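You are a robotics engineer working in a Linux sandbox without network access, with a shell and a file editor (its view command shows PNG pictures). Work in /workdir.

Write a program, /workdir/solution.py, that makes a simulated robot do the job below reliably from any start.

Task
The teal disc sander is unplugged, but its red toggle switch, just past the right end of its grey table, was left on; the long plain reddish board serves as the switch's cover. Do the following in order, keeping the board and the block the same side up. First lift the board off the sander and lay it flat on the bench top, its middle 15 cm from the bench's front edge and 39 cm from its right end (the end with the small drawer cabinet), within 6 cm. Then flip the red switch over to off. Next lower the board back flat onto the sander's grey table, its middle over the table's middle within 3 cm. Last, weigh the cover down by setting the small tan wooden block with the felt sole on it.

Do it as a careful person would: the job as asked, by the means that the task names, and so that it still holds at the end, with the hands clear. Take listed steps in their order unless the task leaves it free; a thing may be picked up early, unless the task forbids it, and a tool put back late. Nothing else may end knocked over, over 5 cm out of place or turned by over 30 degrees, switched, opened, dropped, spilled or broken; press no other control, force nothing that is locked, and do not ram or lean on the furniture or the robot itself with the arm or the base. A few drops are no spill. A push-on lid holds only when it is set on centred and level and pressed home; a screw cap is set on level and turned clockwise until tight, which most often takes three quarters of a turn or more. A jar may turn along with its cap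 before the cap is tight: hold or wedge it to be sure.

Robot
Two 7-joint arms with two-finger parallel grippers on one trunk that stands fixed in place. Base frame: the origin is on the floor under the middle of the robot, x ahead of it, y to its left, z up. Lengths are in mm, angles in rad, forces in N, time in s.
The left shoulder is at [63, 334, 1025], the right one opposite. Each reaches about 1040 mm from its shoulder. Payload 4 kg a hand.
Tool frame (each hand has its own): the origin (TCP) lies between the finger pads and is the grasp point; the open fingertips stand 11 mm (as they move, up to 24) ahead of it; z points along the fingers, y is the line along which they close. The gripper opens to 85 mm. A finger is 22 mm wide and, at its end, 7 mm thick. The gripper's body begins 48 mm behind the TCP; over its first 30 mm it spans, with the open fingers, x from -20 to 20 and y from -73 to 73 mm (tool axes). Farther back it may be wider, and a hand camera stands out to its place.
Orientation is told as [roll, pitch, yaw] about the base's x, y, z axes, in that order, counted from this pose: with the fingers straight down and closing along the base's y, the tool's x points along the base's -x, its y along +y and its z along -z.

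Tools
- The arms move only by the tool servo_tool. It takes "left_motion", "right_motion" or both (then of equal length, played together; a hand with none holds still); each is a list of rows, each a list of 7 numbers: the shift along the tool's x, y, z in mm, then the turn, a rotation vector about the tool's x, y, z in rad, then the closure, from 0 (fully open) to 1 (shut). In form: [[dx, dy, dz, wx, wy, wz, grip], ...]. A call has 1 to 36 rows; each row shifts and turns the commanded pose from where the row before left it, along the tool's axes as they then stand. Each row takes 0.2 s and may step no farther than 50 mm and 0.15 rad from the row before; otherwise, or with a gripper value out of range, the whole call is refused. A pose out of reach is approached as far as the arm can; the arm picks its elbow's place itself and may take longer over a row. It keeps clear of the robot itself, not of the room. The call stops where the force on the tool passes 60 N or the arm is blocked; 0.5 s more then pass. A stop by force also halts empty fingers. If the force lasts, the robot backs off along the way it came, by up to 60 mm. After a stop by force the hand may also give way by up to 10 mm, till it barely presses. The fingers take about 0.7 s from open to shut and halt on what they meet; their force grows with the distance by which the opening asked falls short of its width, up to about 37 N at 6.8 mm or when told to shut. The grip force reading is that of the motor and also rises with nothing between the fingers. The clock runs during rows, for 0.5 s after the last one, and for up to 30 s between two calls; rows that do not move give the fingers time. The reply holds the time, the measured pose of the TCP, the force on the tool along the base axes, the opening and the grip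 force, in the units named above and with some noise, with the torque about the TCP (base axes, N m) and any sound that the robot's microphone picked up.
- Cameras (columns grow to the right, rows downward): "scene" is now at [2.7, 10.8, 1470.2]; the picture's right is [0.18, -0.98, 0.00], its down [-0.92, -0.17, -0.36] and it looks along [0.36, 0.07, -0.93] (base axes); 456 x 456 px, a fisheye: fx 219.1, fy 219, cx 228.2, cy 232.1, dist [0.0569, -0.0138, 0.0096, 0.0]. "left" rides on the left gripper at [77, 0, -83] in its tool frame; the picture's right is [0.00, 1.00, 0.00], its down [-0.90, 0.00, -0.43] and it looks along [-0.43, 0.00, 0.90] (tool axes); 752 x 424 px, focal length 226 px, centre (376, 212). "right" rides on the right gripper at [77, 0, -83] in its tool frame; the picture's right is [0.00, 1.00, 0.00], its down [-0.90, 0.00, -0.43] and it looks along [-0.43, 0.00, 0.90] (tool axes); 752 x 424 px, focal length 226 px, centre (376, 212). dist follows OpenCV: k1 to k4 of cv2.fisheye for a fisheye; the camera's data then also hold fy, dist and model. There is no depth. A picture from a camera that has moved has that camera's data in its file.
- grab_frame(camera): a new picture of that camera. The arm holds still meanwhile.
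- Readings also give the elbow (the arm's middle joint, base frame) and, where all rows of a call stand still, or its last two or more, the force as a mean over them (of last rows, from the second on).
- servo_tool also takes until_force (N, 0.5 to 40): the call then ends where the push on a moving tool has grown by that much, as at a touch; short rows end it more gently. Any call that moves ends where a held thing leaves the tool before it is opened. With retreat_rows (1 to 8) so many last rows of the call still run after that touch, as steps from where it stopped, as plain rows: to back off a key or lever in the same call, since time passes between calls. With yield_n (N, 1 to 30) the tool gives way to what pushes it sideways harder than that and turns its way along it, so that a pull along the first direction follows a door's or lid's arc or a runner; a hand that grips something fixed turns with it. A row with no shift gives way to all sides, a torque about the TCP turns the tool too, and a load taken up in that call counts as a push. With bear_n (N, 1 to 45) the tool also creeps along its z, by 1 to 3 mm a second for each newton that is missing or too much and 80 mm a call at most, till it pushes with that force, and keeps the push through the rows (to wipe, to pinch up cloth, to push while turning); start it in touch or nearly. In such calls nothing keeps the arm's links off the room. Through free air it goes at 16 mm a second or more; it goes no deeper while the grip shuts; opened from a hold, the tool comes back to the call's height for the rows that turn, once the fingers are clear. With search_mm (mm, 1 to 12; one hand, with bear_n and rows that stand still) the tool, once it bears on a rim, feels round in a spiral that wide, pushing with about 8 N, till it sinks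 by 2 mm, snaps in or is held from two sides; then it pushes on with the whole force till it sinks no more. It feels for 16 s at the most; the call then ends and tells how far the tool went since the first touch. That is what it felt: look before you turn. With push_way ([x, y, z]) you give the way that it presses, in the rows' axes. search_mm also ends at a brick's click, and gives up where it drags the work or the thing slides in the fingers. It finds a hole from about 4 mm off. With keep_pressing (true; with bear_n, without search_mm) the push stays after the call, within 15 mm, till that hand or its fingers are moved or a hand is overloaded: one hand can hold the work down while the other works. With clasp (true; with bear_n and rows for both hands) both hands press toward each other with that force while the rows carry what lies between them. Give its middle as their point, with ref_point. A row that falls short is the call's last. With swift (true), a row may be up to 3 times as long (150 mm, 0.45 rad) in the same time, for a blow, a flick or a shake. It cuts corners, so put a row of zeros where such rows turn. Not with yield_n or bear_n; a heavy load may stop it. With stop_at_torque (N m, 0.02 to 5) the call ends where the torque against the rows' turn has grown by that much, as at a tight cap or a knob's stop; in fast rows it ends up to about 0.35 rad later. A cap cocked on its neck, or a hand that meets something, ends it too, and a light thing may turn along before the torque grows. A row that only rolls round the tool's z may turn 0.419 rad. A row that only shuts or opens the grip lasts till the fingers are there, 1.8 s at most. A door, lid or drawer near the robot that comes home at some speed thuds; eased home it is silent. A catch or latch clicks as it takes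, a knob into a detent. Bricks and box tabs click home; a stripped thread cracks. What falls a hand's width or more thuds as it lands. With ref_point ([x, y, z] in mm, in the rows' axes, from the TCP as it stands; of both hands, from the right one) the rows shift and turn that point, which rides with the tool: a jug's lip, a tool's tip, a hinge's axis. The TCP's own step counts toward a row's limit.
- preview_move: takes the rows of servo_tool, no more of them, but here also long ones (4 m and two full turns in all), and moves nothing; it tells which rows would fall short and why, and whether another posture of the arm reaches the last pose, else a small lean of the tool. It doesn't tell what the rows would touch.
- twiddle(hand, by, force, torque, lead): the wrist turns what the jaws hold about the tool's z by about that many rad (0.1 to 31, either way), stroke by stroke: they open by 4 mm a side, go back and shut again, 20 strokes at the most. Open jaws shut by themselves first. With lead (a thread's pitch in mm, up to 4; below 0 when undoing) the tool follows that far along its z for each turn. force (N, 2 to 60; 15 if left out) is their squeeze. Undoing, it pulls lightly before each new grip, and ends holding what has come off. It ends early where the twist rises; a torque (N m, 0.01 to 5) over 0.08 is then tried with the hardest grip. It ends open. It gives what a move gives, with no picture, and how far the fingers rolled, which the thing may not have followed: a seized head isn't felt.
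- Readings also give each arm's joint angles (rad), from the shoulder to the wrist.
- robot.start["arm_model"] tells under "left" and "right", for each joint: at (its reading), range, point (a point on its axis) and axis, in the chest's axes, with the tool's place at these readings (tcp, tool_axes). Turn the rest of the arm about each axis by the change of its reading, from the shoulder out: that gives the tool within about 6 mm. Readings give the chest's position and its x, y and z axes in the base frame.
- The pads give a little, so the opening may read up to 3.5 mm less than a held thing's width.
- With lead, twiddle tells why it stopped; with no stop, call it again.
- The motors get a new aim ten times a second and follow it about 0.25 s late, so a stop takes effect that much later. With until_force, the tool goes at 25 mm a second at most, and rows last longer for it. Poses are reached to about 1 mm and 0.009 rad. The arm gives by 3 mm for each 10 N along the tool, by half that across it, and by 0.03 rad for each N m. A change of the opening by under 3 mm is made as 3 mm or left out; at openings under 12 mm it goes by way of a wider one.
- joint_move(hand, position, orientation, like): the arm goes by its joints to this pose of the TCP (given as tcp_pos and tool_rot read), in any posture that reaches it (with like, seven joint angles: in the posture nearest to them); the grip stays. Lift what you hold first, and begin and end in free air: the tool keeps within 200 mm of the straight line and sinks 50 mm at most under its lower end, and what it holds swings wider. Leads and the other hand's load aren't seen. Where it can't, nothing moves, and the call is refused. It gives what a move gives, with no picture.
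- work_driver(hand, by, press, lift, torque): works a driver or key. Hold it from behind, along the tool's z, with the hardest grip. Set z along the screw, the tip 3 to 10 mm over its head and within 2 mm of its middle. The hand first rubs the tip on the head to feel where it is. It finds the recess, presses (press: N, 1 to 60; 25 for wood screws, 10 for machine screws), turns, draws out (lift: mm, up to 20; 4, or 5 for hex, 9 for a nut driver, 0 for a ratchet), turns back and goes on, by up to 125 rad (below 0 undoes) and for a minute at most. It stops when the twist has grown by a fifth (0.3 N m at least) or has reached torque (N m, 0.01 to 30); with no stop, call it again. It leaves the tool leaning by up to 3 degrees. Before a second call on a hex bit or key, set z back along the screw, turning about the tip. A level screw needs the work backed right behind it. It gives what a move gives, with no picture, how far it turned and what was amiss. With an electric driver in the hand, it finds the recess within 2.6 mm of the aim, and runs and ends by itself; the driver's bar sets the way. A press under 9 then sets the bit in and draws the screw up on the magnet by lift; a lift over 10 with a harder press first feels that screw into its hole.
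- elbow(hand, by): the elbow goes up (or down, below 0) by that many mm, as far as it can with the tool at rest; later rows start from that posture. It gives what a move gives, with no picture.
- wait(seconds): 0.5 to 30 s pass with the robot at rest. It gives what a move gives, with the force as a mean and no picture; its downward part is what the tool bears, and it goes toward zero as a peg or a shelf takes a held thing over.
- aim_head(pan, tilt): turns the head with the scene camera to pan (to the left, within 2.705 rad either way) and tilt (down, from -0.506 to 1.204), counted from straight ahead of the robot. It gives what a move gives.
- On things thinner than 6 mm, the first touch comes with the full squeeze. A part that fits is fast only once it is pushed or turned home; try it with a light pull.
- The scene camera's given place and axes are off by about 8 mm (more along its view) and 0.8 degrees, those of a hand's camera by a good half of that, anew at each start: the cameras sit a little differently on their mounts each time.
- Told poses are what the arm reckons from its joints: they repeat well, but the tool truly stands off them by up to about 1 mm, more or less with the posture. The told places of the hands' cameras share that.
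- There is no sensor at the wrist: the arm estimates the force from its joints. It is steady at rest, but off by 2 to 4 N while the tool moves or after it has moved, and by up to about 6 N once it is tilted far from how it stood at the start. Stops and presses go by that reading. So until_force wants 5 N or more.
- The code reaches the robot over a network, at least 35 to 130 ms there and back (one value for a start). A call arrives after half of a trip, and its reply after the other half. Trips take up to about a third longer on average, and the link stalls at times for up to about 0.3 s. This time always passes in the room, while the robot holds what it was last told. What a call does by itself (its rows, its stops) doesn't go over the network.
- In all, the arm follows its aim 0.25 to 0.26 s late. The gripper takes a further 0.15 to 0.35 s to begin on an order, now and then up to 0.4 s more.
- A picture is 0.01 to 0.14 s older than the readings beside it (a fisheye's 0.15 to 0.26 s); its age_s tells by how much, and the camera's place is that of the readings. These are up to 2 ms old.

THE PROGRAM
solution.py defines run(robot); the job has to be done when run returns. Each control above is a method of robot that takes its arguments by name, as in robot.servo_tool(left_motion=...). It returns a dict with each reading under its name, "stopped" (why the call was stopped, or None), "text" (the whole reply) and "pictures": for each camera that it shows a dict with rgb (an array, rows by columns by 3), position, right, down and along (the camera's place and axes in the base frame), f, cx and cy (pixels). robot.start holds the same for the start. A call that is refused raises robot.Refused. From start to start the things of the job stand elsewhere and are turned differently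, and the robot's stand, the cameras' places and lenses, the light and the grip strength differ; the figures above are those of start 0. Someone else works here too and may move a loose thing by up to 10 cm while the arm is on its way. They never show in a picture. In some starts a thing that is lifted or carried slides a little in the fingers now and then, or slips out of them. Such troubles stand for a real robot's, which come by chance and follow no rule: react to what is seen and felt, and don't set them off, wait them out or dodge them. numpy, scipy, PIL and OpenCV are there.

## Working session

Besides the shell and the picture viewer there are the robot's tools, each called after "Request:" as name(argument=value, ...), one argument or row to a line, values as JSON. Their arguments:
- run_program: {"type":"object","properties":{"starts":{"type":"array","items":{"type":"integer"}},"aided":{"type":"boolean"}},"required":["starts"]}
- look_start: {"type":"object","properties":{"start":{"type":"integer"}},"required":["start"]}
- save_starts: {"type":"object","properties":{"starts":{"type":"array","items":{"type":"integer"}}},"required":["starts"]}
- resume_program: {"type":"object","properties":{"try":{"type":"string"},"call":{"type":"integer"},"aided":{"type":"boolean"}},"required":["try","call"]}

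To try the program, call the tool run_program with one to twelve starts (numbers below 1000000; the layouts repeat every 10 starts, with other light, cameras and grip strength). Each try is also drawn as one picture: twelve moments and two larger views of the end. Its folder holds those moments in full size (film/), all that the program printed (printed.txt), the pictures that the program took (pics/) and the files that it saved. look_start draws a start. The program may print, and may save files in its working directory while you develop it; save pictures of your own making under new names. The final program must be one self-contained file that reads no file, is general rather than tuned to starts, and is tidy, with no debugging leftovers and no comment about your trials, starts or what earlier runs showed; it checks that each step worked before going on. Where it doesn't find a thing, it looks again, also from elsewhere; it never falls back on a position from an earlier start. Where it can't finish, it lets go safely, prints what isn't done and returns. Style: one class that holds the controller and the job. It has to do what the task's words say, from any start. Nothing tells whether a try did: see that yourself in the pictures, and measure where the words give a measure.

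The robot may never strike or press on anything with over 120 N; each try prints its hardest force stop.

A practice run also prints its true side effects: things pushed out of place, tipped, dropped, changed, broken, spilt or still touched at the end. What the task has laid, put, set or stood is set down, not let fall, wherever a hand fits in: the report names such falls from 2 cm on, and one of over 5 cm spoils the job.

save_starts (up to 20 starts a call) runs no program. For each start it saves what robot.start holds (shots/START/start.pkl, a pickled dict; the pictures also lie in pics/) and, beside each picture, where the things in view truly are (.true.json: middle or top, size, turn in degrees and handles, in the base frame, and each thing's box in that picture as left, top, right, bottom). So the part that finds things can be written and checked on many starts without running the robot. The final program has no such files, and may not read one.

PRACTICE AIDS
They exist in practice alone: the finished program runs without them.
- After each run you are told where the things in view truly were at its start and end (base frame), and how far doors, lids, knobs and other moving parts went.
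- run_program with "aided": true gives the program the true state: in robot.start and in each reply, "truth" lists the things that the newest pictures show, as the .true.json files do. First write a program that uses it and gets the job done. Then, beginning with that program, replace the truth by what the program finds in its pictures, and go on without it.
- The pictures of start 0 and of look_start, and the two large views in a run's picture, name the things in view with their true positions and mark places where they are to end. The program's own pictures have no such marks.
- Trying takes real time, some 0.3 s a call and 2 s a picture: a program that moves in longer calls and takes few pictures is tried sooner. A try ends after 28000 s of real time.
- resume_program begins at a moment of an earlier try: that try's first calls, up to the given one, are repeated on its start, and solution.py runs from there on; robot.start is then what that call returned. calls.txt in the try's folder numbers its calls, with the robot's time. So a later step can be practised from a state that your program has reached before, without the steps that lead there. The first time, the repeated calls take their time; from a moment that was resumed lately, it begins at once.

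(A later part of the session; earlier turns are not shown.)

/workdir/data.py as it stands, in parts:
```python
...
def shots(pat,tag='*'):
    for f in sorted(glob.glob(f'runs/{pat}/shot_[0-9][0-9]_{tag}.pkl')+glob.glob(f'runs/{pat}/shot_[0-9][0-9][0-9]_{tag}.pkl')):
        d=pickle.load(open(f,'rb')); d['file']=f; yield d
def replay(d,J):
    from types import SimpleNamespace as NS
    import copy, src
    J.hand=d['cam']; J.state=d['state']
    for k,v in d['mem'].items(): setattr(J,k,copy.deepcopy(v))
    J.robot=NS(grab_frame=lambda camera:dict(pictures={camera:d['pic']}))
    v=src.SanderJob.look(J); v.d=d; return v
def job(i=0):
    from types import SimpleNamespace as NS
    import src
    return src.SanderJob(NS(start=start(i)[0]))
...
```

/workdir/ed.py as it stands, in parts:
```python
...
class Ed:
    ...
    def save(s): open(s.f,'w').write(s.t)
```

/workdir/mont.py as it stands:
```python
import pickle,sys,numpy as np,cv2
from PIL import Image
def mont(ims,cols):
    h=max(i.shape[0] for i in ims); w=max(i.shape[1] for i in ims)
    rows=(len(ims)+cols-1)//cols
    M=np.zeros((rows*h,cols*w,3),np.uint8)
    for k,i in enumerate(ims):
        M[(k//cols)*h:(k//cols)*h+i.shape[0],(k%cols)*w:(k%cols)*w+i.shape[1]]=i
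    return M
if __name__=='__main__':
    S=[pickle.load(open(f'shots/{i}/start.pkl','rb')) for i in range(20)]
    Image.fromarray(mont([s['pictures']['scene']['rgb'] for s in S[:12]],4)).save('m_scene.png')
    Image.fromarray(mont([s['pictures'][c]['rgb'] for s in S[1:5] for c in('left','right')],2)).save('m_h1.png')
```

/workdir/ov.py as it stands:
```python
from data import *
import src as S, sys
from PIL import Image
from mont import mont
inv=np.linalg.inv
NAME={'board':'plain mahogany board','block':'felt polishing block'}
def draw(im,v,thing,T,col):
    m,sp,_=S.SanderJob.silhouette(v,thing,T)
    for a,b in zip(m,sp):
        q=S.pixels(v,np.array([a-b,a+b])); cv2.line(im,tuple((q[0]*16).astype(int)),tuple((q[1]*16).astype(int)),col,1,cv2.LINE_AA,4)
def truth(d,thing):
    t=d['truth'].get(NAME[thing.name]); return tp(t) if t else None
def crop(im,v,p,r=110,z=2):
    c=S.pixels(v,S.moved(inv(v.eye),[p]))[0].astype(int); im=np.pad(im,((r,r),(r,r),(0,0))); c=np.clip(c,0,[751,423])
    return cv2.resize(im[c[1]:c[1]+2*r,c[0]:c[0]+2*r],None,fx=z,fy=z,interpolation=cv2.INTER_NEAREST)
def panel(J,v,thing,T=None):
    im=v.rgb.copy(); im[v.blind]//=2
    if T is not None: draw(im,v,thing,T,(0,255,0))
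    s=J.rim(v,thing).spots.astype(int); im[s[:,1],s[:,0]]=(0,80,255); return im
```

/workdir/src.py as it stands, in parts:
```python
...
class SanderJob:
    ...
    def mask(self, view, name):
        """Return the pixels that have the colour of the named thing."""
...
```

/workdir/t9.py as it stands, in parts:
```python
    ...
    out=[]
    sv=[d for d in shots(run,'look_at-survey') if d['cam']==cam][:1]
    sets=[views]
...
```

Request:
run_program(
  starts=[50,51,52,53,54,55,56,57,58,59],
  aided=true,
)

```text
start 50: the program ran to its end; ended at 380 s after 157 calls; force stops 0; side effects: none; picture: runs/012_start50/film.png
truly, at the start (base frame, mm): plain mahogany board middle [558.0, -53.0, 1016.0], turned 0.0 degrees; sander table top [590.0, -50.0, 1010.0], turned 0.0 degrees; felt polishing block middle [744.0, 300.0, 894.0], turned -60.0 degrees; sanding disc middle [654.0, -50.0, 1015.0], turned to 0.0 degrees (shut 0.0, open 360.0); wax tin middle [580.0, 204.0, 895.0], turned -90.0 degrees
truly, at the end (base frame, mm): plain mahogany board middle [589.0, -51.0, 1016.0], turned 0.0 degrees; sander switch middle [608.0, -172.0, 966.0], turned to -24.0 degrees (shut -24.0, open 24.0); sander table top [590.0, -50.0, 1010.0], turned 0.0 degrees; felt polishing block middle [587.0, -52.0, 1036.0], turned -67.0 degrees; wood offcut middle [520.0, -620.0, 891.0], turned -82.0 degrees; wood offcut middle [533.0, -576.0, 891.0], turned -122.0 degrees
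truly, parts that move: sanding disc turns from 0 (shut) to 360 (open) degrees: 0 at the start, 0 to 0 on the way, 0 at the end; sander switch turns from -24 (shut) to 24 (open) degrees: 24 at the start, -24 to 24 on the way, -24 at the end; right side bench drawer slides from 0 (shut) to 385 (open) mm: 0 at the start, 0 to 0 on the way, 0 at the end; top second small parts cabinet drawer slides from 0 (shut) to 125 (open) mm: 0 at the start, 0 to 0 on the way, 0 at the end; top left small parts cabinet drawer slides from 0 (shut) to 125 (open) mm: 0 at the start, 0 to 0 on the way, 0 at the end; middle left small parts cabinet drawer slides from 0 (shut) to 125 (open) mm: 0 at the start, 0 to 0 on the way, 0 at the end; middle second small parts cabinet drawer slides from 0 (shut) to 125 (open) mm: 0 at the start, 0 to 0 on the way, 0 at the end; bottom left small parts cabinet drawer slides from 0 (shut) to 125 (open) mm: 0 at the start, 0 to 0 on the way, 0 at the end
The job is done.

start 51: the program ran to its end; ended at 385 s after 157 calls; force stops 0; side effects: none; picture: runs/012_start51/film.png
truly, at the start (base frame, mm): plain mahogany board middle [326.0, -544.0, 1016.0], turned -45.0 degrees; side bench top top [473.0, -571.0, 880.0], turned -135.0 degrees; sander table top [311.0, -523.0, 1010.0], turned -45.0 degrees; felt polishing block middle [656.0, -279.0, 894.0], turned 134.0 degrees; sanding disc middle [357.0, -569.0, 1015.0], turned to 0.0 degrees (shut 0.0, open 360.0); wax tin middle [489.0, -331.0, 895.0], turned -135.0 degrees; oil pot middle [680.0, -182.0, 910.0], turned -45.0 degrees; mixing cup middle [772.0, -90.0, 910.0], turned -45.0 degrees
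truly, at the end (base frame, mm): plain mahogany board middle [309.0, -521.0, 1016.0], turned -45.0 degrees; sander table top [311.0, -523.0, 1010.0], turned -45.0 degrees; felt polishing block middle [311.0, -523.0, 1036.0], turned 68.0 degrees; sanding disc middle [357.0, -569.0, 1015.0], turned to 0.0 degrees (shut 0.0, open 360.0)
truly, parts that move: sanding disc turns from 0 (shut) to 360 (open) degrees: 0 at the start, 0 to 0 on the way, 0 at the end; right side bench drawer slides from 0 (shut) to 385 (open) mm: 0 at the start, 0 to 0 on the way, 0 at the end; top left small parts cabinet drawer slides from 0 (shut) to 125 (open) mm: 0 at the start, 0 to 0 on the way, 0 at the end; middle left small parts cabinet drawer slides from 0 (shut) to 125 (open) mm: 0 at the start, 0 to 0 on the way, 0 at the end; bottom left small parts cabinet drawer slides from 0 (shut) to 125 (open) mm: 0 at the start, 0 to 0 on the way, 0 at the end; middle second small parts cabinet drawer slides from 0 (shut) to 125 (open) mm: 0 at the start, 0 to 0 on the way, 0 at the end; top second small parts cabinet drawer slides from 0 (shut) to 125 (open) mm: 0 at the start, 0 to 0 on the way, 0 at the end; bottom second small parts cabinet drawer slides from 0 (shut) to 125 (open) mm: 0 at the start, 0 to 0 on the way, 0 at the end
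The job is done.

start 52: the program ran to its end; ended at 496 s after 196 calls; force stops 0; side effects: none; picture: runs/012_start52/film.png
truly, at the start (base frame, mm): plain mahogany board middle [359.0, -495.0, 1016.0], turned -45.0 degrees; side bench top top [508.0, -536.0, 880.0], turned -135.0 degrees; sander table top [347.0, -488.0, 1010.0], turned -45.0 degrees; felt polishing block middle [462.0, -184.0, 894.0], turned -178.0 degrees; sanding disc middle [392.0, -533.0, 1015.0], turned to 0.0 degrees (shut 0.0, open 360.0); oil pot middle [722.0, -140.0, 910.0], turned -45.0 degrees; wax tin middle [531.0, -289.0, 895.0], turned -135.0 degrees
truly, at the end (base frame, mm): plain mahogany board middle [344.0, -488.0, 1016.0], turned -45.0 degrees; sander table top [347.0, -488.0, 1010.0], turned -45.0 degrees; felt polishing block middle [343.0, -487.0, 1036.0], turned 157.0 degrees; sanding disc middle [392.0, -533.0, 1015.0], turned to 0.0 degrees (shut 0.0, open 360.0)
truly, parts that move: sanding disc turns from 0 (shut) to 360 (open) degrees: 0 at the start, 0 to 0 on the way, 0 at the end; right side bench drawer slides from 0 (shut) to 385 (open) mm: 0 at the start, 0 to 0 on the way, 0 at the end; top second small parts cabinet drawer slides from 0 (shut) to 125 (open) mm: 0 at the start, 0 to 0 on the way, 0 at the end; bottom left small parts cabinet drawer slides from 0 (shut) to 125 (open) mm: 0 at the start, 0 to 0 on the way, 0 at the end; top third small parts cabinet drawer slides from 0 (shut) to 125 (open) mm: 0 at the start, 0 to 0 on the way, 0 at the end; sander switch turns from -24 (shut) to 24 (open) degrees: 24 at the start, -24 to 24 on the way, -24 at the end; top right small parts cabinet drawer slides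 from 0 (shut) to 125 (open) mm: 0 at the start, 0 to 0 on the way, 0 at the end; top left small parts cabinet drawer slides from 0 (shut) to 125 (open) mm: 0 at the start, 0 to 0 on the way, 0 at the end
Trying again: the right arm was stopped: stopped in row 2 (right hand): the held thing left the tool; the comm
Trying again: the right arm was stopped: stopped in row 6 (right hand): the held thing left the tool; the comm
The job is done.

start 53: the program ran to its end; ended at 383 s after 166 calls; force stops 0; side effects: none; picture: runs/012_start53/film.png
truly, at the start (base frame, mm): plain mahogany board middle [471.0, 331.0, 1016.0], turned 45.0 degrees; side bench top top [536.0, 508.0, 880.0], turned -45.0 degrees; sander table top [488.0, 346.0, 1010.0], turned 45.0 degrees; felt polishing block middle [193.0, 605.0, 894.0], turned -36.0 degrees; sanding disc middle [534.0, 392.0, 1015.0], turned to 0.0 degrees (shut 0.0, open 360.0); wax tin middle [308.0, 512.0, 895.0], turned -45.0 degrees
truly, at the end (base frame, mm): plain mahogany board middle [483.0, 345.0, 1016.0], turned 44.0 degrees; side bench top top [536.0, 508.0, 880.0], turned -45.0 degrees; sander table top [488.0, 346.0, 1010.0], turned 45.0 degrees; felt polishing block middle [485.0, 346.0, 1036.0], turned -113.0 degrees; wax tin middle [308.0, 512.0, 895.0], turned -45.0 degrees; sanding disc middle [534.0, 392.0, 1015.0], turned to 0.0 degrees (shut 0.0, open 360.0)
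truly, parts that move: sanding disc turns from 0 (shut) to 360 (open) degrees: 0 at the start, 0 to 0 on the way, 0 at the end; sander switch turns from -24 (shut) to 24 (open) degrees: 24 at the start, -24 to 24 on the way, -24 at the end; right side bench drawer slides from 0 (shut) to 385 (open) mm: 0 at the start, 0 to 0 on the way, 0 at the end; top left small parts cabinet drawer slides from 0 (shut) to 125 (open) mm: 0 at the start, 0 to 0 on the way, 0 at the end; middle left small parts cabinet drawer slides from 0 (shut) to 125 (open) mm: 0 at the start, 0 to 0 on the way, 0 at the end; top second small parts cabinet drawer slides from 0 (shut) to 125 (open) mm: 0 at the start, 0 to 0 on the way, 0 at the end; middle second small parts cabinet drawer slides from 0 (shut) to 125 (open) mm: 0 at the start, 0 to 0 on the way, 0 at the end; bottom left small parts cabinet drawer slides from 0 (shut) to 125 (open) mm: 0 at the start, 0 to 0 on the way, 0 at the end
Trying again: the board is not where it was
The job is done.

start 54: the program ran to its end; ended at 348 s after 150 calls; force stops 0; side effects: none; picture: runs/012_start54/film.png
truly, at the start (base frame, mm): plain mahogany board middle [660.0, -49.0, 1016.0], turned 0.0 degrees; side bench top top [788.0, 30.0, 880.0], turned -90.0 degrees; sander switch middle [682.0, -172.0, 966.0], turned to 24.0 degrees (shut -24.0, open 24.0); sander table top [640.0, -50.0, 1010.0], turned 0.0 degrees; felt polishing block middle [678.0, 368.0, 894.0], turned -175.0 degrees; sanding disc middle [704.0, -50.0, 1015.0], turned to 0.0 degrees (shut 0.0, open 360.0); wax tin middle [630.0, 225.0, 895.0], turned -90.0 degrees
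truly, at the end (base frame, mm): plain mahogany board middle [637.0, -51.0, 1016.0], turned 0.0 degrees; sander switch middle [658.0, -172.0, 966.0], turned to -24.0 degrees (shut -24.0, open 24.0); sander table top [640.0, -50.0, 1010.0], turned 0.0 degrees; felt polishing block middle [637.0, -51.0, 1036.0], turned 89.0 degrees
truly, parts that move: sander switch turns from -24 (shut) to 24 (open) degrees: 24 at the start, -24 to 24 on the way, -24 at the end; sanding disc turns from 0 (shut) to 360 (open) degrees: 0 at the start, 0 to 0 on the way, 0 at the end; right side bench drawer slides from 0 (shut) to 385 (open) mm: 0 at the start, 0 to 0 on the way, 0 at the end; top second small parts cabinet drawer slides from 0 (shut) to 125 (open) mm: 0 at the start, 0 to 0 on the way, 0 at the end; top left small parts cabinet drawer slides from 0 (shut) to 125 (open) mm: 0 at the start, 0 to 0 on the way, 0 at the end; middle left small parts cabinet drawer slides from 0 (shut) to 125 (open) mm: 0 at the start, 0 to 0 on the way, 0 at the end; bottom left small parts cabinet drawer slides from 0 (shut) to 125 (open) mm: 0 at the start, 0 to 0 on the way, 0 at the end; middle second small parts cabinet drawer slides from 0 (shut) to 125 (open) mm: 0 at the start, 0 to 0 on the way, 0 at the end
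The job is done.

start 55: the program ran to its end; ended at 538 s after 251 calls; force stops 0; side effects: none; picture: runs/012_start55/film.png
truly, at the start (base frame, mm): plain mahogany board middle [596.0, -4.0, 1016.0], turned 0.0 degrees; sander switch middle [632.0, -122.0, 966.0], turned to 24.0 degrees (shut -24.0, open 24.0); sander table top [590.0, 0.0, 1010.0], turned 0.0 degrees; felt polishing block middle [705.0, 306.0, 894.0], turned 34.0 degrees; sanding disc middle [654.0, 0.0, 1015.0], turned to 0.0 degrees (shut 0.0, open 360.0); wax tin middle [580.0, 274.0, 895.0], turned -90.0 degrees
truly, at the end (base frame, mm): plain mahogany board middle [586.0, 0.0, 1016.0], turned 0.0 degrees; side bench top top [738.0, 80.0, 880.0], turned -90.0 degrees; sander switch middle [608.0, -122.0, 966.0], turned to -24.0 degrees (shut -24.0, open 24.0); sander table top [590.0, 0.0, 1010.0], turned 0.0 degrees; felt polishing block middle [587.0, -1.0, 1036.0], turned 0.0 degrees; wood offcut middle [520.0, -570.0, 891.0], turned -82.0 degrees; wood offcut middle [533.0, -526.0, 891.0], turned -122.0 degrees
truly, parts that move: sander switch turns from -24 (shut) to 24 (open) degrees: 24 at the start, -24 to 24 on the way, -24 at the end; sanding disc turns from 0 (shut) to 360 (open) degrees: 0 at the start, 0 to 0 on the way, 0 at the end; top second small parts cabinet drawer slides from 0 (shut) to 125 (open) mm: 0 at the start, 0 to 0 on the way, 0 at the end; top left small parts cabinet drawer slides from 0 (shut) to 125 (open) mm: 0 at the start, 0 to 0 on the way, 0 at the end; right side bench drawer slides from 0 (shut) to 385 (open) mm: 0 at the start, 0 to 0 on the way, 0 at the end; middle second small parts cabinet drawer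 slides from 0 (shut) to 125 (open) mm: 0 at the start, 0 to 0 on the way, 0 at the end; middle left small parts cabinet drawer slides from 0 (shut) to 125 (open) mm: 0 at the start, 0 to 0 on the way, 0 at the end; bottom left small parts cabinet drawer slides from 0 (shut) to 125 (open) mm: 0 at the start, 0 to 0 on the way, 0 at the end
Trying again: the right arm was stopped: stopped in row 6 (right hand): the held thing left the tool; the comm
Trying again: the left arm was stopped: stopped in row 5 (left hand): the held thing left the tool; the comman
Trying again: the left arm was stopped: stopped in row 7 (left hand): the held thing left the tool; the comman
The job is done.

start 56: the program ran to its end; ended at 374 s after 156 calls; force stops 0; side effects: none; picture: runs/012_start56/film.png
truly, at the start (base frame, mm): plain mahogany board middle [496.0, 350.0, 1016.0], turned 45.0 degrees; side bench top top [536.0, 508.0, 880.0], turned -45.0 degrees; sander switch middle [604.0, 290.0, 966.0], turned to 24.0 degrees (shut -24.0, open 24.0); sander table top [488.0, 346.0, 1010.0], turned 45.0 degrees; felt polishing block middle [384.0, 675.0, 894.0], turned -103.0 degrees; sanding disc middle [534.0, 392.0, 1015.0], turned to 0.0 degrees (shut 0.0, open 360.0); wax tin middle [288.0, 532.0, 895.0], turned -45.0 degrees
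truly, at the end (base frame, mm): plain mahogany board middle [486.0, 343.0, 1016.0], turned 45.0 degrees; side bench top top [536.0, 508.0, 880.0], turned -45.0 degrees; sander table top [488.0, 346.0, 1010.0], turned 45.0 degrees; felt polishing block middle [485.0, 343.0, 1036.0], turned -113.0 degrees; wax tin middle [288.0, 532.0, 895.0], turned -45.0 degrees; sanding disc middle [534.0, 392.0, 1015.0], turned to 0.0 degrees (shut 0.0, open 360.0)
truly, parts that move: sander switch turns from -24 (shut) to 24 (open) degrees: 24 at the start, -24 to 24 on the way, -24 at the end; sanding disc turns from 0 (shut) to 360 (open) degrees: 0 at the start, 0 to 0 on the way, 0 at the end; right side bench drawer slides from 0 (shut) to 385 (open) mm: 0 at the start, 0 to 0 on the way, 0 at the end; top left small parts cabinet drawer slides from 0 (shut) to 125 (open) mm: 0 at the start, 0 to 0 on the way, 0 at the end; middle left small parts cabinet drawer slides from 0 (shut) to 125 (open) mm: 0 at the start, 0 to 0 on the way, 0 at the end; top second small parts cabinet drawer slides from 0 (shut) to 125 (open) mm: 0 at the start, 0 to 0 on the way, 0 at the end; middle second small parts cabinet drawer slides from 0 (shut) to 125 (open) mm: 0 at the start, 0 to 0 on the way, 0 at the end; bottom left small parts cabinet drawer slides from 0 (shut) to 125 (open) mm: 0 at the start, 0 to 0 on the way, 0 at the end
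The job is done.

start 57: the program ran to its end; ended at 503 s after 208 calls; force stops 0; side effects: none; picture: runs/012_start57/film.png
truly, at the start (base frame, mm): plain mahogany board middle [668.0, -50.0, 1016.0], turned 0.0 degrees; side bench top top [788.0, 30.0, 880.0], turned -90.0 degrees; sander switch middle [682.0, -172.0, 966.0], turned to 24.0 degrees (shut -24.0, open 24.0); sander table top [640.0, -50.0, 1010.0], turned 0.0 degrees; felt polishing block middle [518.0, 386.0, 894.0], turned -58.0 degrees; wax tin middle [591.0, 260.0, 895.0], turned -90.0 degrees; sanding disc middle [704.0, -50.0, 1015.0], turned to 0.0 degrees (shut 0.0, open 360.0)
truly, at the end (base frame, mm): plain mahogany board middle [638.0, -51.0, 1016.0], turned 0.0 degrees; sander switch middle [658.0, -172.0, 966.0], turned to -24.0 degrees (shut -24.0, open 24.0); sander table top [640.0, -50.0, 1010.0], turned 0.0 degrees; felt polishing block middle [639.0, -53.0, 1036.0], turned -113.0 degrees
truly, parts that move: sander switch turns from -24 (shut) to 24 (open) degrees: 24 at the start, -24 to 24 on the way, -24 at the end; sanding disc turns from 0 (shut) to 360 (open) degrees: 0 at the start, 0 to 0.1 on the way, 0.1 at the end; top second small parts cabinet drawer slides from 0 (shut) to 125 (open) mm: 0 at the start, 0 to 0 on the way, 0 at the end; right side bench drawer slides from 0 (shut) to 385 (open) mm: 0 at the start, 0 to 0 on the way, 0 at the end; top left small parts cabinet drawer slides from 0 (shut) to 125 (open) mm: 0 at the start, 0 to 0 on the way, 0 at the end; top third small parts cabinet drawer slides from 0 (shut) to 125 (open) mm: 0 at the start, 0 to 0 on the way, 0 at the end; middle left small parts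 cabinet drawer slides from 0 (shut) to 125 (open) mm: 0 at the start, 0 to 0 on the way, 0 at the end; bottom left small parts cabinet drawer slides from 0 (shut) to 125 (open) mm: 0 at the start, 0 to 0 on the way, 0 at the end
Trying again: the block is not where it was
Trying again: the left arm was stopped: stopped in row 7 (left hand): the held thing left the tool; the comman
The job is done.

start 58: the program ran to its end; ended at 396 s after 155 calls; force stops 0; side effects: none; picture: runs/012_start58/film.png
truly, at the start (base frame, mm): plain mahogany board middle [332.0, -541.0, 1016.0], turned -45.0 degrees; side bench top top [472.0, -571.0, 880.0], turned -135.0 degrees; sander table top [311.0, -523.0, 1010.0], turned -45.0 degrees; felt polishing block middle [718.0, -400.0, 894.0], turned -123.0 degrees; sanding disc middle [357.0, -569.0, 1015.0], turned to 0.0 degrees (shut 0.0, open 360.0); wax tin middle [491.0, -329.0, 895.0], turned -135.0 degrees; oil pot middle [682.0, -180.0, 910.0], turned -45.0 degrees; mixing cup middle [774.0, -88.0, 910.0], turned -45.0 degrees
truly, at the end (base frame, mm): plain mahogany board middle [308.0, -525.0, 1016.0], turned -45.0 degrees; sander table top [311.0, -523.0, 1010.0], turned -45.0 degrees; felt polishing block middle [308.0, -524.0, 1036.0], turned -158.0 degrees; sanding disc middle [357.0, -569.0, 1015.0], turned to 0.0 degrees (shut 0.0, open 360.0)
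truly, parts that move: sanding disc turns from 0 (shut) to 360 (open) degrees: 0 at the start, 0 to 0 on the way, 0 at the end; right side bench drawer slides from 0 (shut) to 385 (open) mm: 0 at the start, 0 to 0 on the way, 0 at the end; top left small parts cabinet drawer slides from 0 (shut) to 125 (open) mm: 0 at the start, 0 to 0 on the way, 0 at the end; middle left small parts cabinet drawer slides from 0 (shut) to 125 (open) mm: 0 at the start, 0 to 0 on the way, 0 at the end; bottom left small parts cabinet drawer slides from 0 (shut) to 125 (open) mm: 0 at the start, 0 to 0 on the way, 0 at the end; middle second small parts cabinet drawer slides from 0 (shut) to 125 (open) mm: 0 at the start, 0 to 0 on the way, 0 at the end; bottom second small parts cabinet drawer slides from 0 (shut) to 125 (open) mm: 0 at the start, 0 to 0 on the way, 0 at the end; bottom third small parts cabinet drawer slides from 0 (shut) to 125 (open) mm: 0 at the start, 0 to 0 on the way, 0 at the end
The job is done.

start 59: the program ran to its end; ended at 348 s after 150 calls; force stops 0; side effects: none; picture: runs/012_start59/film.png
truly, at the start (base frame, mm): plain mahogany board middle [668.0, -102.0, 1016.0], turned 0.0 degrees; side bench top top [788.0, -20.0, 880.0], turned -90.0 degrees; sander switch middle [682.0, -222.0, 966.0], turned to 24.0 degrees (shut -24.0, open 24.0); sander table top [640.0, -100.0, 1010.0], turned 0.0 degrees; felt polishing block middle [725.0, 181.0, 894.0], turned 58.0 degrees; wax tin middle [630.0, 138.0, 895.0], turned -90.0 degrees; sanding disc middle [704.0, -100.0, 1015.0], turned to 0.0 degrees (shut 0.0, open 360.0)
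truly, at the end (base frame, mm): plain mahogany board middle [638.0, -101.0, 1016.0], turned 0.0 degrees; sander switch middle [658.0, -222.0, 966.0], turned to -24.0 degrees (shut -24.0, open 24.0); sander table top [640.0, -100.0, 1010.0], turned 0.0 degrees; felt polishing block middle [637.0, -62.0, 1036.0], turned 67.0 degrees
truly, parts that move: sander switch turns from -24 (shut) to 24 (open) degrees: 24 at the start, -24 to 24 on the way, -24 at the end; sanding disc turns from 0 (shut) to 360 (open) degrees: 0 at the start, 0 to 0 on the way, 0 at the end; right side bench drawer slides from 0 (shut) to 385 (open) mm: 0 at the start, 0 to 0 on the way, 0 at the end; top second small parts cabinet drawer slides from 0 (shut) to 125 (open) mm: 0 at the start, 0 to 0 on the way, 0 at the end; top left small parts cabinet drawer slides from 0 (shut) to 125 (open) mm: 0 at the start, 0 to 0 on the way, 0 at the end; middle left small parts cabinet drawer slides from 0 (shut) to 125 (open) mm: 0 at the start, 0 to 0 on the way, 0 at the end; bottom left small parts cabinet drawer slides from 0 (shut) to 125 (open) mm: 0 at the start, 0 to 0 on the way, 0 at the end; middle second small parts cabinet drawer slides from 0 (shut) to 125 (open) mm: 0 at the start, 0 to 0 on the way, 0 at the end
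The job is done.
```

```bash
cd /workdir && for s in 52 55 57; do echo == $s; cut -c1-170 runs/012_start$s/log.txt; done; cat runs/012_start55/printed.txt | head -20 | cut -c1-300
```

```text
== 52
   39 calib right True [1.9 1.9 4.5] [-0.29, 0.04, -0.29] 879.4
   46 survey True [ 346.2 -488.3 1009.4] -45.0 corner (-162.6,-647.0,-130.0 y-0.1 t0.0)
   66 #8 find board (16.1,6.6,6.0 y180.0 t0.0) 0.93 0.3s
   66 plan right c3.14 grip [  0.  118.   14.7] cam [-0.0, 1.0, 0.0] stops 5 (-34.0,-267.2,-124.0 y-90.1 t0.0) 2.3s
   83   servo stopped in row 2 (right hand): the held thing left the tool; the commanded pose  [] F [-0.5, 0.7, 7.7] w 18.5 (10.3,-111.6,36.4 y-90
   83   go err 5.7 0.005 [-0.81, 0.05, 0.04, 1.81, -0.0, 1.28, -1.5] [-0.85, 0.06, 0.0, 1.82, -0.0, 1.26, -1.51]
Trying again: the right arm was stopped: stopped in row 2 (right hand): the held thing left the tool; the commanded pose is now the measured one
  113 #12 find board (21.7,7.4,6.0 y178.8 t0.0) 0.96 0.3s
  113 plan right c4.58 grip [  0.  118.   14.7] cam [-0.0, 1.0, 0.0] stops 5 (-34.0,-267.2,-124.0 y-90.1 t0.0) 4.4s
  134  #16 hold_as_seen board 0.96 [-0.3 -2.  -8.1] [ 2.8 -0.   0. ]
  137  #17 hold_as_seen board 1.00 [-0.7  4.   1.6] [-0.4  0.  -0. ]
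  139  #18 hold_as_seen board 0.99 [-0.6 -1.1 -9.4] [ 4.3 -0.  -0. ]
  168 #20 find board (-27.6,-267.5,-124.0 y89.6 t0.0) 1.00 0.3s
  178 #21 knob [  46.  -120.8  -38. ]
  195   servo  ['heard: click'] F [0.9, -0.1, 0.7] w 0.0 (37.5,-130.6,-23.6 y90
  207 #22 knob [  16.6 -120.5  -38. ]
  229 #24 find board (-27.8,-267.8,-124.0 y89.6 t0.0) 1.00 0.3s
  229 plan right c3.92 grip [  0.  118.   14.7] cam [-0.0, -1.0, 0.0] stops 5 (-2.0,0.0,6.0 y-0.0 t0.0) 2.0s
  241   go err 0.7 0.003 [0.5, -1.05, 1.05, 2.28, 0.85, 1.57, -0.57] [-1.59, 0.01, 0.0, 2.26, 0.0, 0.88, 0.8]
  242   go err 1.7 0.004 [0.5, -1.05, 1.07, 2.29, 0.87, 1.56, -0.58] [-1.59, 0.02, 0.0, 2.27, 0.0, 0.86, 0.8]
  247   go err 0.3 0.007 [0.52, -1.08, 1.11, 2.34, 0.91, 1.52, -0.61] [-1.59, 0.06, 0.0, 2.31, -0.0, 0.77, 0.8]
  249   servo stopped in row 6 (right hand): the held thing left the tool; the commanded pose  [] F [-1.0, -0.5, -0.8] w 0.0 (-146.1,-267.6,28.5 y-
  249   go err 17.2 0.003 [0.44, -0.93, 0.87, 2.03, 0.67, 1.77, -0.46] [-1.59, -0.15, 0.0, 1.96, 0.0, 1.32, 0.8]
Trying again: the right arm was stopped: stopped in row 6 (right hand): the held thing left the tool; the commanded pose is now the measured one
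  275 #28 find board (-41.8,-265.3,-124.0 y92.6 t0.0) 1.00 0.3s
  275 plan right c3.59 grip [   0.  -108.    14.7] cam [-0.0, -1.0, 0.0] stops 4 (-2.0,0.0,6.0 y-0.0 t0.0) 1.2s
  333 #34 find board (0.0,-0.3,6.0 y180.0 t0.0) 0.91 0.3s
  361 #36 find board (0.0,0.1,6.0 y-180.0 t0.0) 0.96 0.3s
  387 #38 find block (-131.1,297.2,-116.0 y46.3 t0.0) 0.94 0.5s
  401 #40 find block (-130.8,298.1,-116.0 y46.9 t0.0) 0.99 0.3s
  401 plan right c2.17 grip [-4.1  0.  15.3] cam [0.97, -0.0, 0.26] stops 5 (0.0,0.1,26.0 y22.5 t0.0) 1.2s
  457    fit flat 0.80 (-0.1,-0.0,6.0 y179.9 t0.0)
  457    fit free 0.81 (0.1,0.8,6.7 y179.7 t6.4)
  457 #45 find board (-0.1,-0.0,6.0 y179.9 t0.0) 0.80 1.3s
  486 #47 find block (-1.0,-0.1,26.0 y-156.8 t0.0) 0.90 0.5s
The job is done.
== 55
   36 calib right True [ 0.5  0.4 -4.4] [-0.17, 0.52, -0.41] 880.2
   40 survey True [ 588.5    0.2 1010.2] 0.22 corner (-88.6,-650.6,-130.0 y-0.1 t0.0)
   56 #9 find board (7.7,-3.2,6.0 y0.0 t0.0) 0.95 0.3s
   56 plan right c6.30 grip [  -0.  -112.3   17.1] cam [-0.0, 0.96, -0.3] stops 5 (40.2,-270.9,-124.0 y59.9 t0.0) 5.2s
   77  #12 hold_as_seen board 1.00 [ 0.2 -6.2 -2.6] [-0.2  0.  -0. ]
   78   servo stopped in row 6 (right hand): the held thing left the tool; the commanded pose  [] F [-0.6, 0.9, 1.3] w 0.0 (5.0,-252.0,48.6 y113.
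   78   go err 35.3 0.107 [0.26, 0.52, -0.1, 1.16, 0.35, 1.44, 1.61] [0.24, 0.48, 0.0, 1.24, 0.3, 1.35, 1.8]
Trying again: the right arm was stopped: stopped in row 6 (right hand): the held thing left the tool; the commanded pose is now the measured one
   98 #14 find board (-17.6,-73.9,6.0 y7.4 t0.0) 0.99 0.3s
  110 #16 find board (-16.9,-74.6,6.0 y7.6 t0.0) 1.00 0.3s
  110 plan right c4.03 grip [ 0.  55.  14.7] cam [-0.0, -1.0, 0.0] stops 5 (62.2,-260.9,-124.0 y119.9 t0.0) 6.6s
  169 #24 find board (62.7,-260.3,-124.0 y120.0 t0.0) 0.99 0.3s
  173 #25 knob [  45.7 -121.4  -38. ]
  190   servo  ['heard: click'] F [3.0, -1.2, -0.2] w 0.0 (38.1,-130.6,-23.8 y90
  203 #26 knob [  16.1 -121.   -38. ]
  221 #28 find board (62.4,-260.3,-124.0 y120.0 t0.0) 0.99 0.3s
  221 plan right c6.03 grip [ -0.  112.3  17.1] cam [-0.0, -0.96, -0.3] stops 5 (-2.0,0.0,6.0 y-0.0 t0.0) 1.6s
  240  #31 hold_as_seen board 1.00 [  0.7   4.2 -12.8] [ 5.5 -0.  -0. ]
  277 #36 find board (-2.7,-0.1,6.0 y0.0 t0.0) 1.00 0.4s
  296 #38 find board (-2.4,0.0,6.0 y0.0 t0.0) 1.00 0.3s
  324 calib left True [ 7.8 -1.8  3.4] [0.58, 0.55, 0.36] 880.2
  345 #44 find block (119.8,305.5,-116.0 y33.9 t0.0) 0.96 0.5s
  358 #46 find block (118.0,304.8,-116.0 y31.1 t0.0) 0.96 0.3s
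  358 plan left c0.56 grip [-4.1  0.  15.3] cam [0.97, -0.0, 0.26] stops 5 (-2.4,0.0,26.0 y22.5 t0.0) 0.6s
  374   servo stopped in row 5 (left hand): the held thing left the tool; the commanded pose i [] F [0.9, -0.5, -1.3] w 22.4 (113.8,303.4,11.7 y31.
  374   go err 54.6 0.005 [0.12, 0.68, 0.01, 0.99, 0.15, 1.27, -0.69] [0.12, 0.68, 0.0, 0.82, 0.16, 1.44, -0.67]
Trying again: the left arm was stopped: stopped in row 5 (left hand): the held thing left the tool; the commanded pose is now the measured one
  392 #50 find board (-2.6,-0.7,6.0 y-0.0 t0.0) 0.98 0.3s
  412 #52 find block (124.4,339.4,-116.0 y164.6 t0.0) 1.00 0.5s
  412 plan left c0.57 grip [ 4.1  0.  15.3] cam [-0.97, 0.0, 0.26] stops 5 (-2.6,-0.7,26.0 y157.5 t0.0) 0.6s
  429   servo stopped in row 7 (left hand): the held thing left the tool; the commanded pose i ['heard: thud'] F [1.4, -0.8, -1.0] w 33.6 (119.7,341.0,66.9 y-15
Trying again: the left arm was stopped: stopped in row 7 (left hand): the held thing left the tool; the commanded pose is now the measured one
  449 #56 find board (-2.7,-0.7,6.0 y-0.0 t0.0) 0.99 0.3s
  469 #58 find block (125.4,340.2,-116.0 y167.4 t0.0) 0.96 0.5s
  469 plan left c2.28 grip [ 4.1  0.  15.3] cam [-0.97, 0.0, 0.26] stops 5 (-2.7,-0.7,26.0 y180.0 t0.0) 3.2s
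  514    fit flat 0.85 (-2.5,-0.6,6.0 y-0.1 t0.0)
  514    fit free 0.86 (-1.5,-0.3,4.1 y-0.2 t7.2)
  514 #63 find board (-2.5,-0.6,6.0 y-0.1 t0.0) 0.85 1.3s
  534 #65 find block (-2.1,-2.1,26.0 y0.0 t0.0) 0.98 0.5s
The job is done.
== 57
   37 calib right True [-4.4 -0.2 -4.6] [-0.23, 0.26, -0.41] 880.0
   39 survey True [ 638.9  -50.7 1010. ] -0.1 corner (-161.7,-646.6,-130.0 y0.0 t0.0)
   56 #8 find board (31.2,0.3,6.0 y-0.0 t0.0) 0.98 0.4s
   56 plan right c4.35 grip [   0.  -108.    14.7] cam [-0.0, -1.0, 0.0] stops 5 (-11.9,-256.5,-124.0 y45.0 t0.0) 4.3s
   78  #13 hold_as_seen board 0.89 [ 0.1  0.7 -4.2] [-0.4  0.  -0. ]
  110 #16 find board (-13.0,-258.9,-124.0 y46.1 t0.0) 1.00 0.3s
  114 #17 knob [  46.4 -121.5  -38. ]
  131   servo  ['heard: click'] F [2.1, -1.5, -1.7] w 0.0 (38.3,-129.9,-23.8 y89
  144 #18 knob [  16.8 -121.2  -38. ]
  163 #20 find board (-13.2,-258.8,-124.0 y46.0 t0.0) 1.00 0.3s
  163 plan right c2.99 grip [  -0.  -115.1   16.1] cam [-0.0, 0.99, -0.15] stops 4 (-2.0,0.0,6.0 y0.0 t0.0) 0.8s
  211 #26 find board (-0.1,-1.3,6.0 y-0.3 t0.0) 1.00 0.3s
  232 #28 find board (-0.3,-1.1,6.0 y-0.3 t0.0) 1.00 0.3s
  260 calib left True [ 1.3 -5.2 -6. ] [-0.39, 0.08, 0.03] 880.0
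  280 #34 find block (-120.6,437.9,-116.0 y121.8 t0.0) 1.00 0.5s
  296 #36 find block (-119.1,436.5,-116.0 y121.5 t0.0) 0.99 0.3s
  296 plan left c2.39 grip [ 4.1  0.  15.3] cam [-0.97, 0.0, 0.26] stops 4 (-0.3,-1.1,26.0 y157.2 t0.0) 1.2s
  312  #37 look_again block 0.00 [0. 0. 0.] [0. 0. 0.]
Trying again: the block is not where it was
  333 #39 find board (-0.1,-1.2,6.0 y-0.3 t0.0) 1.00 0.3s
  362 #41 find block (-22.4,436.4,-116.0 y123.3 t0.0) 1.00 0.5s
  362 plan left c1.51 grip [ 4.1  0.  15.3] cam [-0.97, 0.0, 0.26] stops 5 (-0.1,-1.2,26.0 y157.2 t0.0) 0.6s
  378   servo stopped in row 7 (left hand): the held thing left the tool; the commanded pose i ['heard: thud'] F [0.4, 1.4, 0.8] w 8.4 (-25.7,440.5,49.2 y-56
  378   go err 17.1 0.003 [-0.25, 0.53, -0.01, 1.13, -0.24, 1.4, 1.27] [-0.24, 0.53, 0.0, 1.08, -0.25, 1.45, 1.25]
Trying again: the left arm was stopped: stopped in row 7 (left hand): the held thing left the tool; the commanded pose is now the measured one
  399 #45 find board (-0.2,-1.2,6.0 y-0.3 t0.0) 1.00 0.3s
  424 #47 find block (-21.8,436.2,-116.0 y118.0 t0.0) 1.00 0.5s
  424 plan left c1.49 grip [ 0.   3.  11.3] cam [-0.0, -0.97, 0.26] stops 5 (-0.2,-1.2,26.0 y67.2 t0.0) 0.7s
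  475 #52 find board (0.2,-1.3,6.0 y-0.4 t0.0) 0.88 0.3s
  496 #54 find block (0.3,-2.3,26.0 y68.0 t0.0) 0.94 0.5s
The job is done.
Trying again: the right arm was stopped: stopped in row 6 (right hand): the held thing left the tool; the comm
Trying again: the left arm was stopped: stopped in row 5 (left hand): the held thing left the tool; the comman
Trying again: the left arm was stopped: stopped in row 7 (left hand): the held thing left the tool; the comman
The job is done.
```

View /workdir/runs/012_start55/film.png

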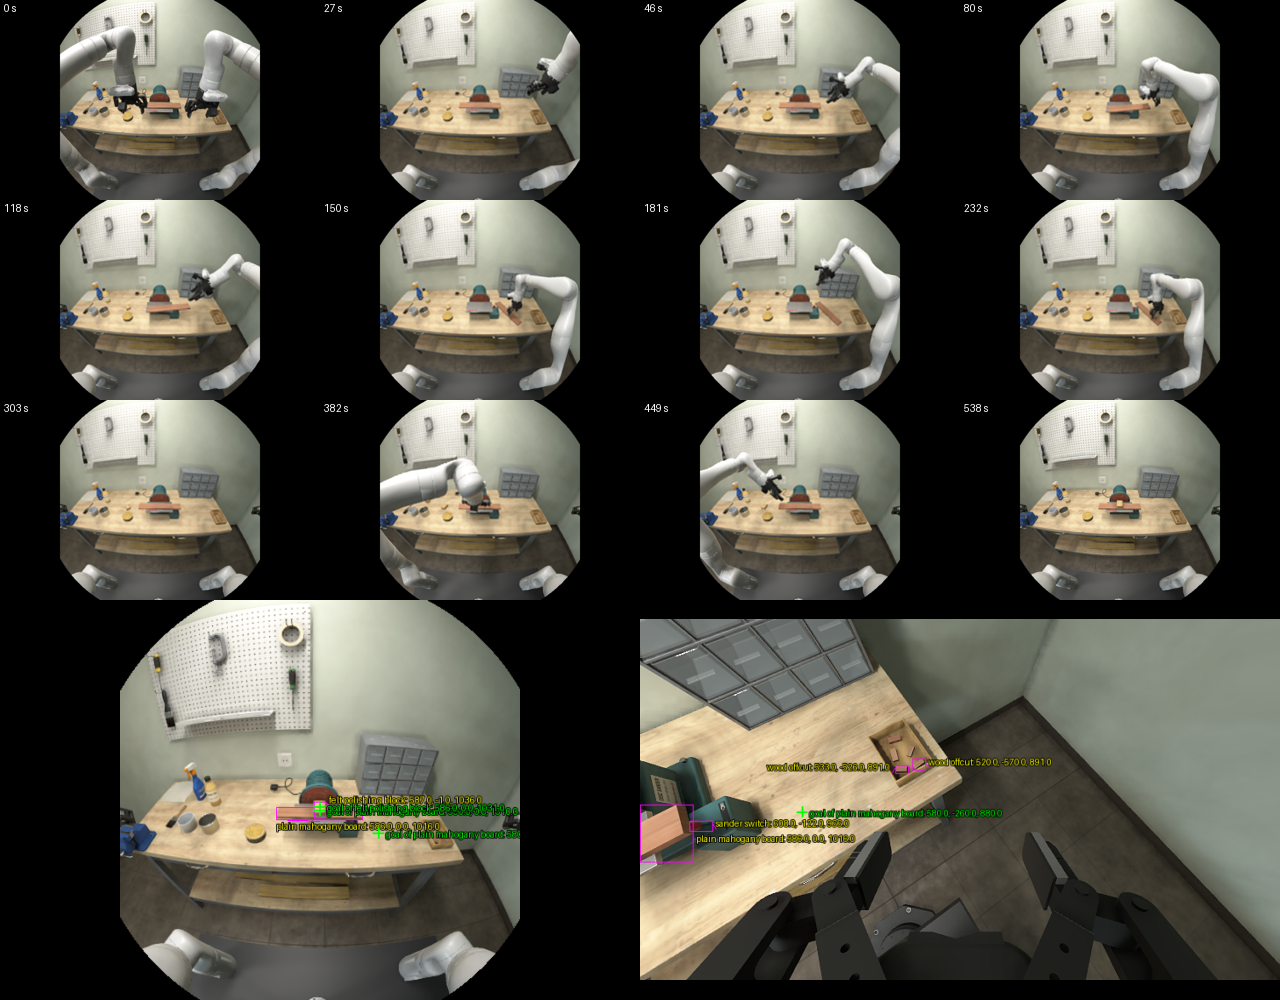

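```bash
cd /workdir && grep -H survey runs/01[012]*/log.txt | sed 's/.*runs.//; s/.log.txt.*corner//' | tr '\n' ' '; ls runs/012_start55/ | head -20; cat > t18.py <<'EOF'
from ov import *
J=job(5); ims=[]
for d in shots('012_start55','look_at-survey'):
    v=replay(d,J); im=v.rgb.copy(); m=J.mask(v,'bench'); im2=im.copy(); im2[m]=(im2[m]*.5+(0,120,0)).astype(np.uint8); im2[v.blind]//=2
    ims.append(np.hstack([im,im2])); print(d['file'],J.bench_tint)
Image.fromarray(np.vstack(ims)).save('v.png')
EOF
python3 t18.py
```

```text
010_start30 (-164.0,-643.8,-130.0 y-0.1 t0.0) 010_start31 (-161.1,-643.1,-130.0 y0.1 t0.0) 010_start32 (-161.3,-643.7,-130.0 y0.0 t0.0) 010_start33 (-164.0,-645.5,-130.0 y-0.0 t0.0) 010_start34 (-162.8,-645.8,-130.0 y0.0 t0.0) 010_start35 (-161.0,-637.8,-130.0 y-0.0 t0.0) 010_start36 (-164.8,-646.6,-130.0 y-0.1 t0.0) 010_start38 (-159.9,-649.4,-130.0 y0.2 t0.0) 010_start39 (-164.6,-658.4,-130.0 y0.2 t0.0) 010_start41 (-161.0,-649.1,-130.0 y0.2 t0.0) 010_start43 (-163.6,-643.6,-130.0 y-0.1 t0.0) 010_start47 (-164.5,-649.4,-130.0 y0.1 t0.0) 011_start0 (-166.3,-644.4,-130.0 y-0.1 t0.0) 011_start1 (-158.7,-648.2,-130.0 y0.2 t0.0) 011_start2 (-160.8,-648.8,-130.0 y0.2 t0.0) 011_start3 (-164.3,-648.5,-130.0 y-0.1 t0.0) 011_start4 (-161.5,-645.4,-130.0 y0.1 t0.0) 011_start5 (-162.7,-646.3,-130.0 y0.1 t0.0) 011_start6 (-162.2,-645.1,-130.0 y0.0 t0.0) 011_start9 (-164.0,-647.9,-130.0 y0.1 t0.0) 012_start50 (-165.1,-647.1,-130.0 y0.1 t0.0) 012_start51 (-162.3,-647.9,-130.0 y0.1 t0.0) 012_start52 (-162.6,-647.0,-130.0 y-0.1 t0.0) 012_start53 (-165.3,-641.8,-130.0 y-0.1 t0.0) 012_start54 (-163.4,-647.3,-130.0 y0.0 t0.0) 012_start55 (-88.6,-650.6,-130.0 y-0.1 t0.0) 012_start56 (-163.4,-644.6,-130.0 y0.0 t0.0) 012_start57 (-161.7,-646.6,-130.0 y0.0 t0.0) 012_start58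 (-160.5,-649.5,-130.0 y0.2 t0.0) 012_start59 (-163.4,-646.2,-130.0 y0.1 t0.0) calls.txt
film
film.png
log.txt
pics
printed.txt
shot_000_find_sander-attempt.pkl
shot_001_find_sander-attempt.pkl
shot_002_look_at-engage.pkl
shot_003_look_at-engage.pkl
shot_004_look_at-engage.pkl
shot_005_look_at-engage.pkl
shot_006_look_at-survey.pkl
shot_007_look_at-survey.pkl
shot_008_look_at-locate.pkl
shot_009_look_at-locate.pkl
shot_010_look_again-take.pkl
shot_011_look_again-take.pkl
shot_012_hold_as_seen-carry.pkl
shot_013_look_at-locate.pkl
runs/012_start55/shot_006_look_at-survey.pkl {'right': array([0.15822315, 0.24896574], dtype=float32)}
runs/012_start55/shot_007_look_at-survey.pkl {'right': array([0.15437126, 0.2443018 ], dtype=float32)}
```

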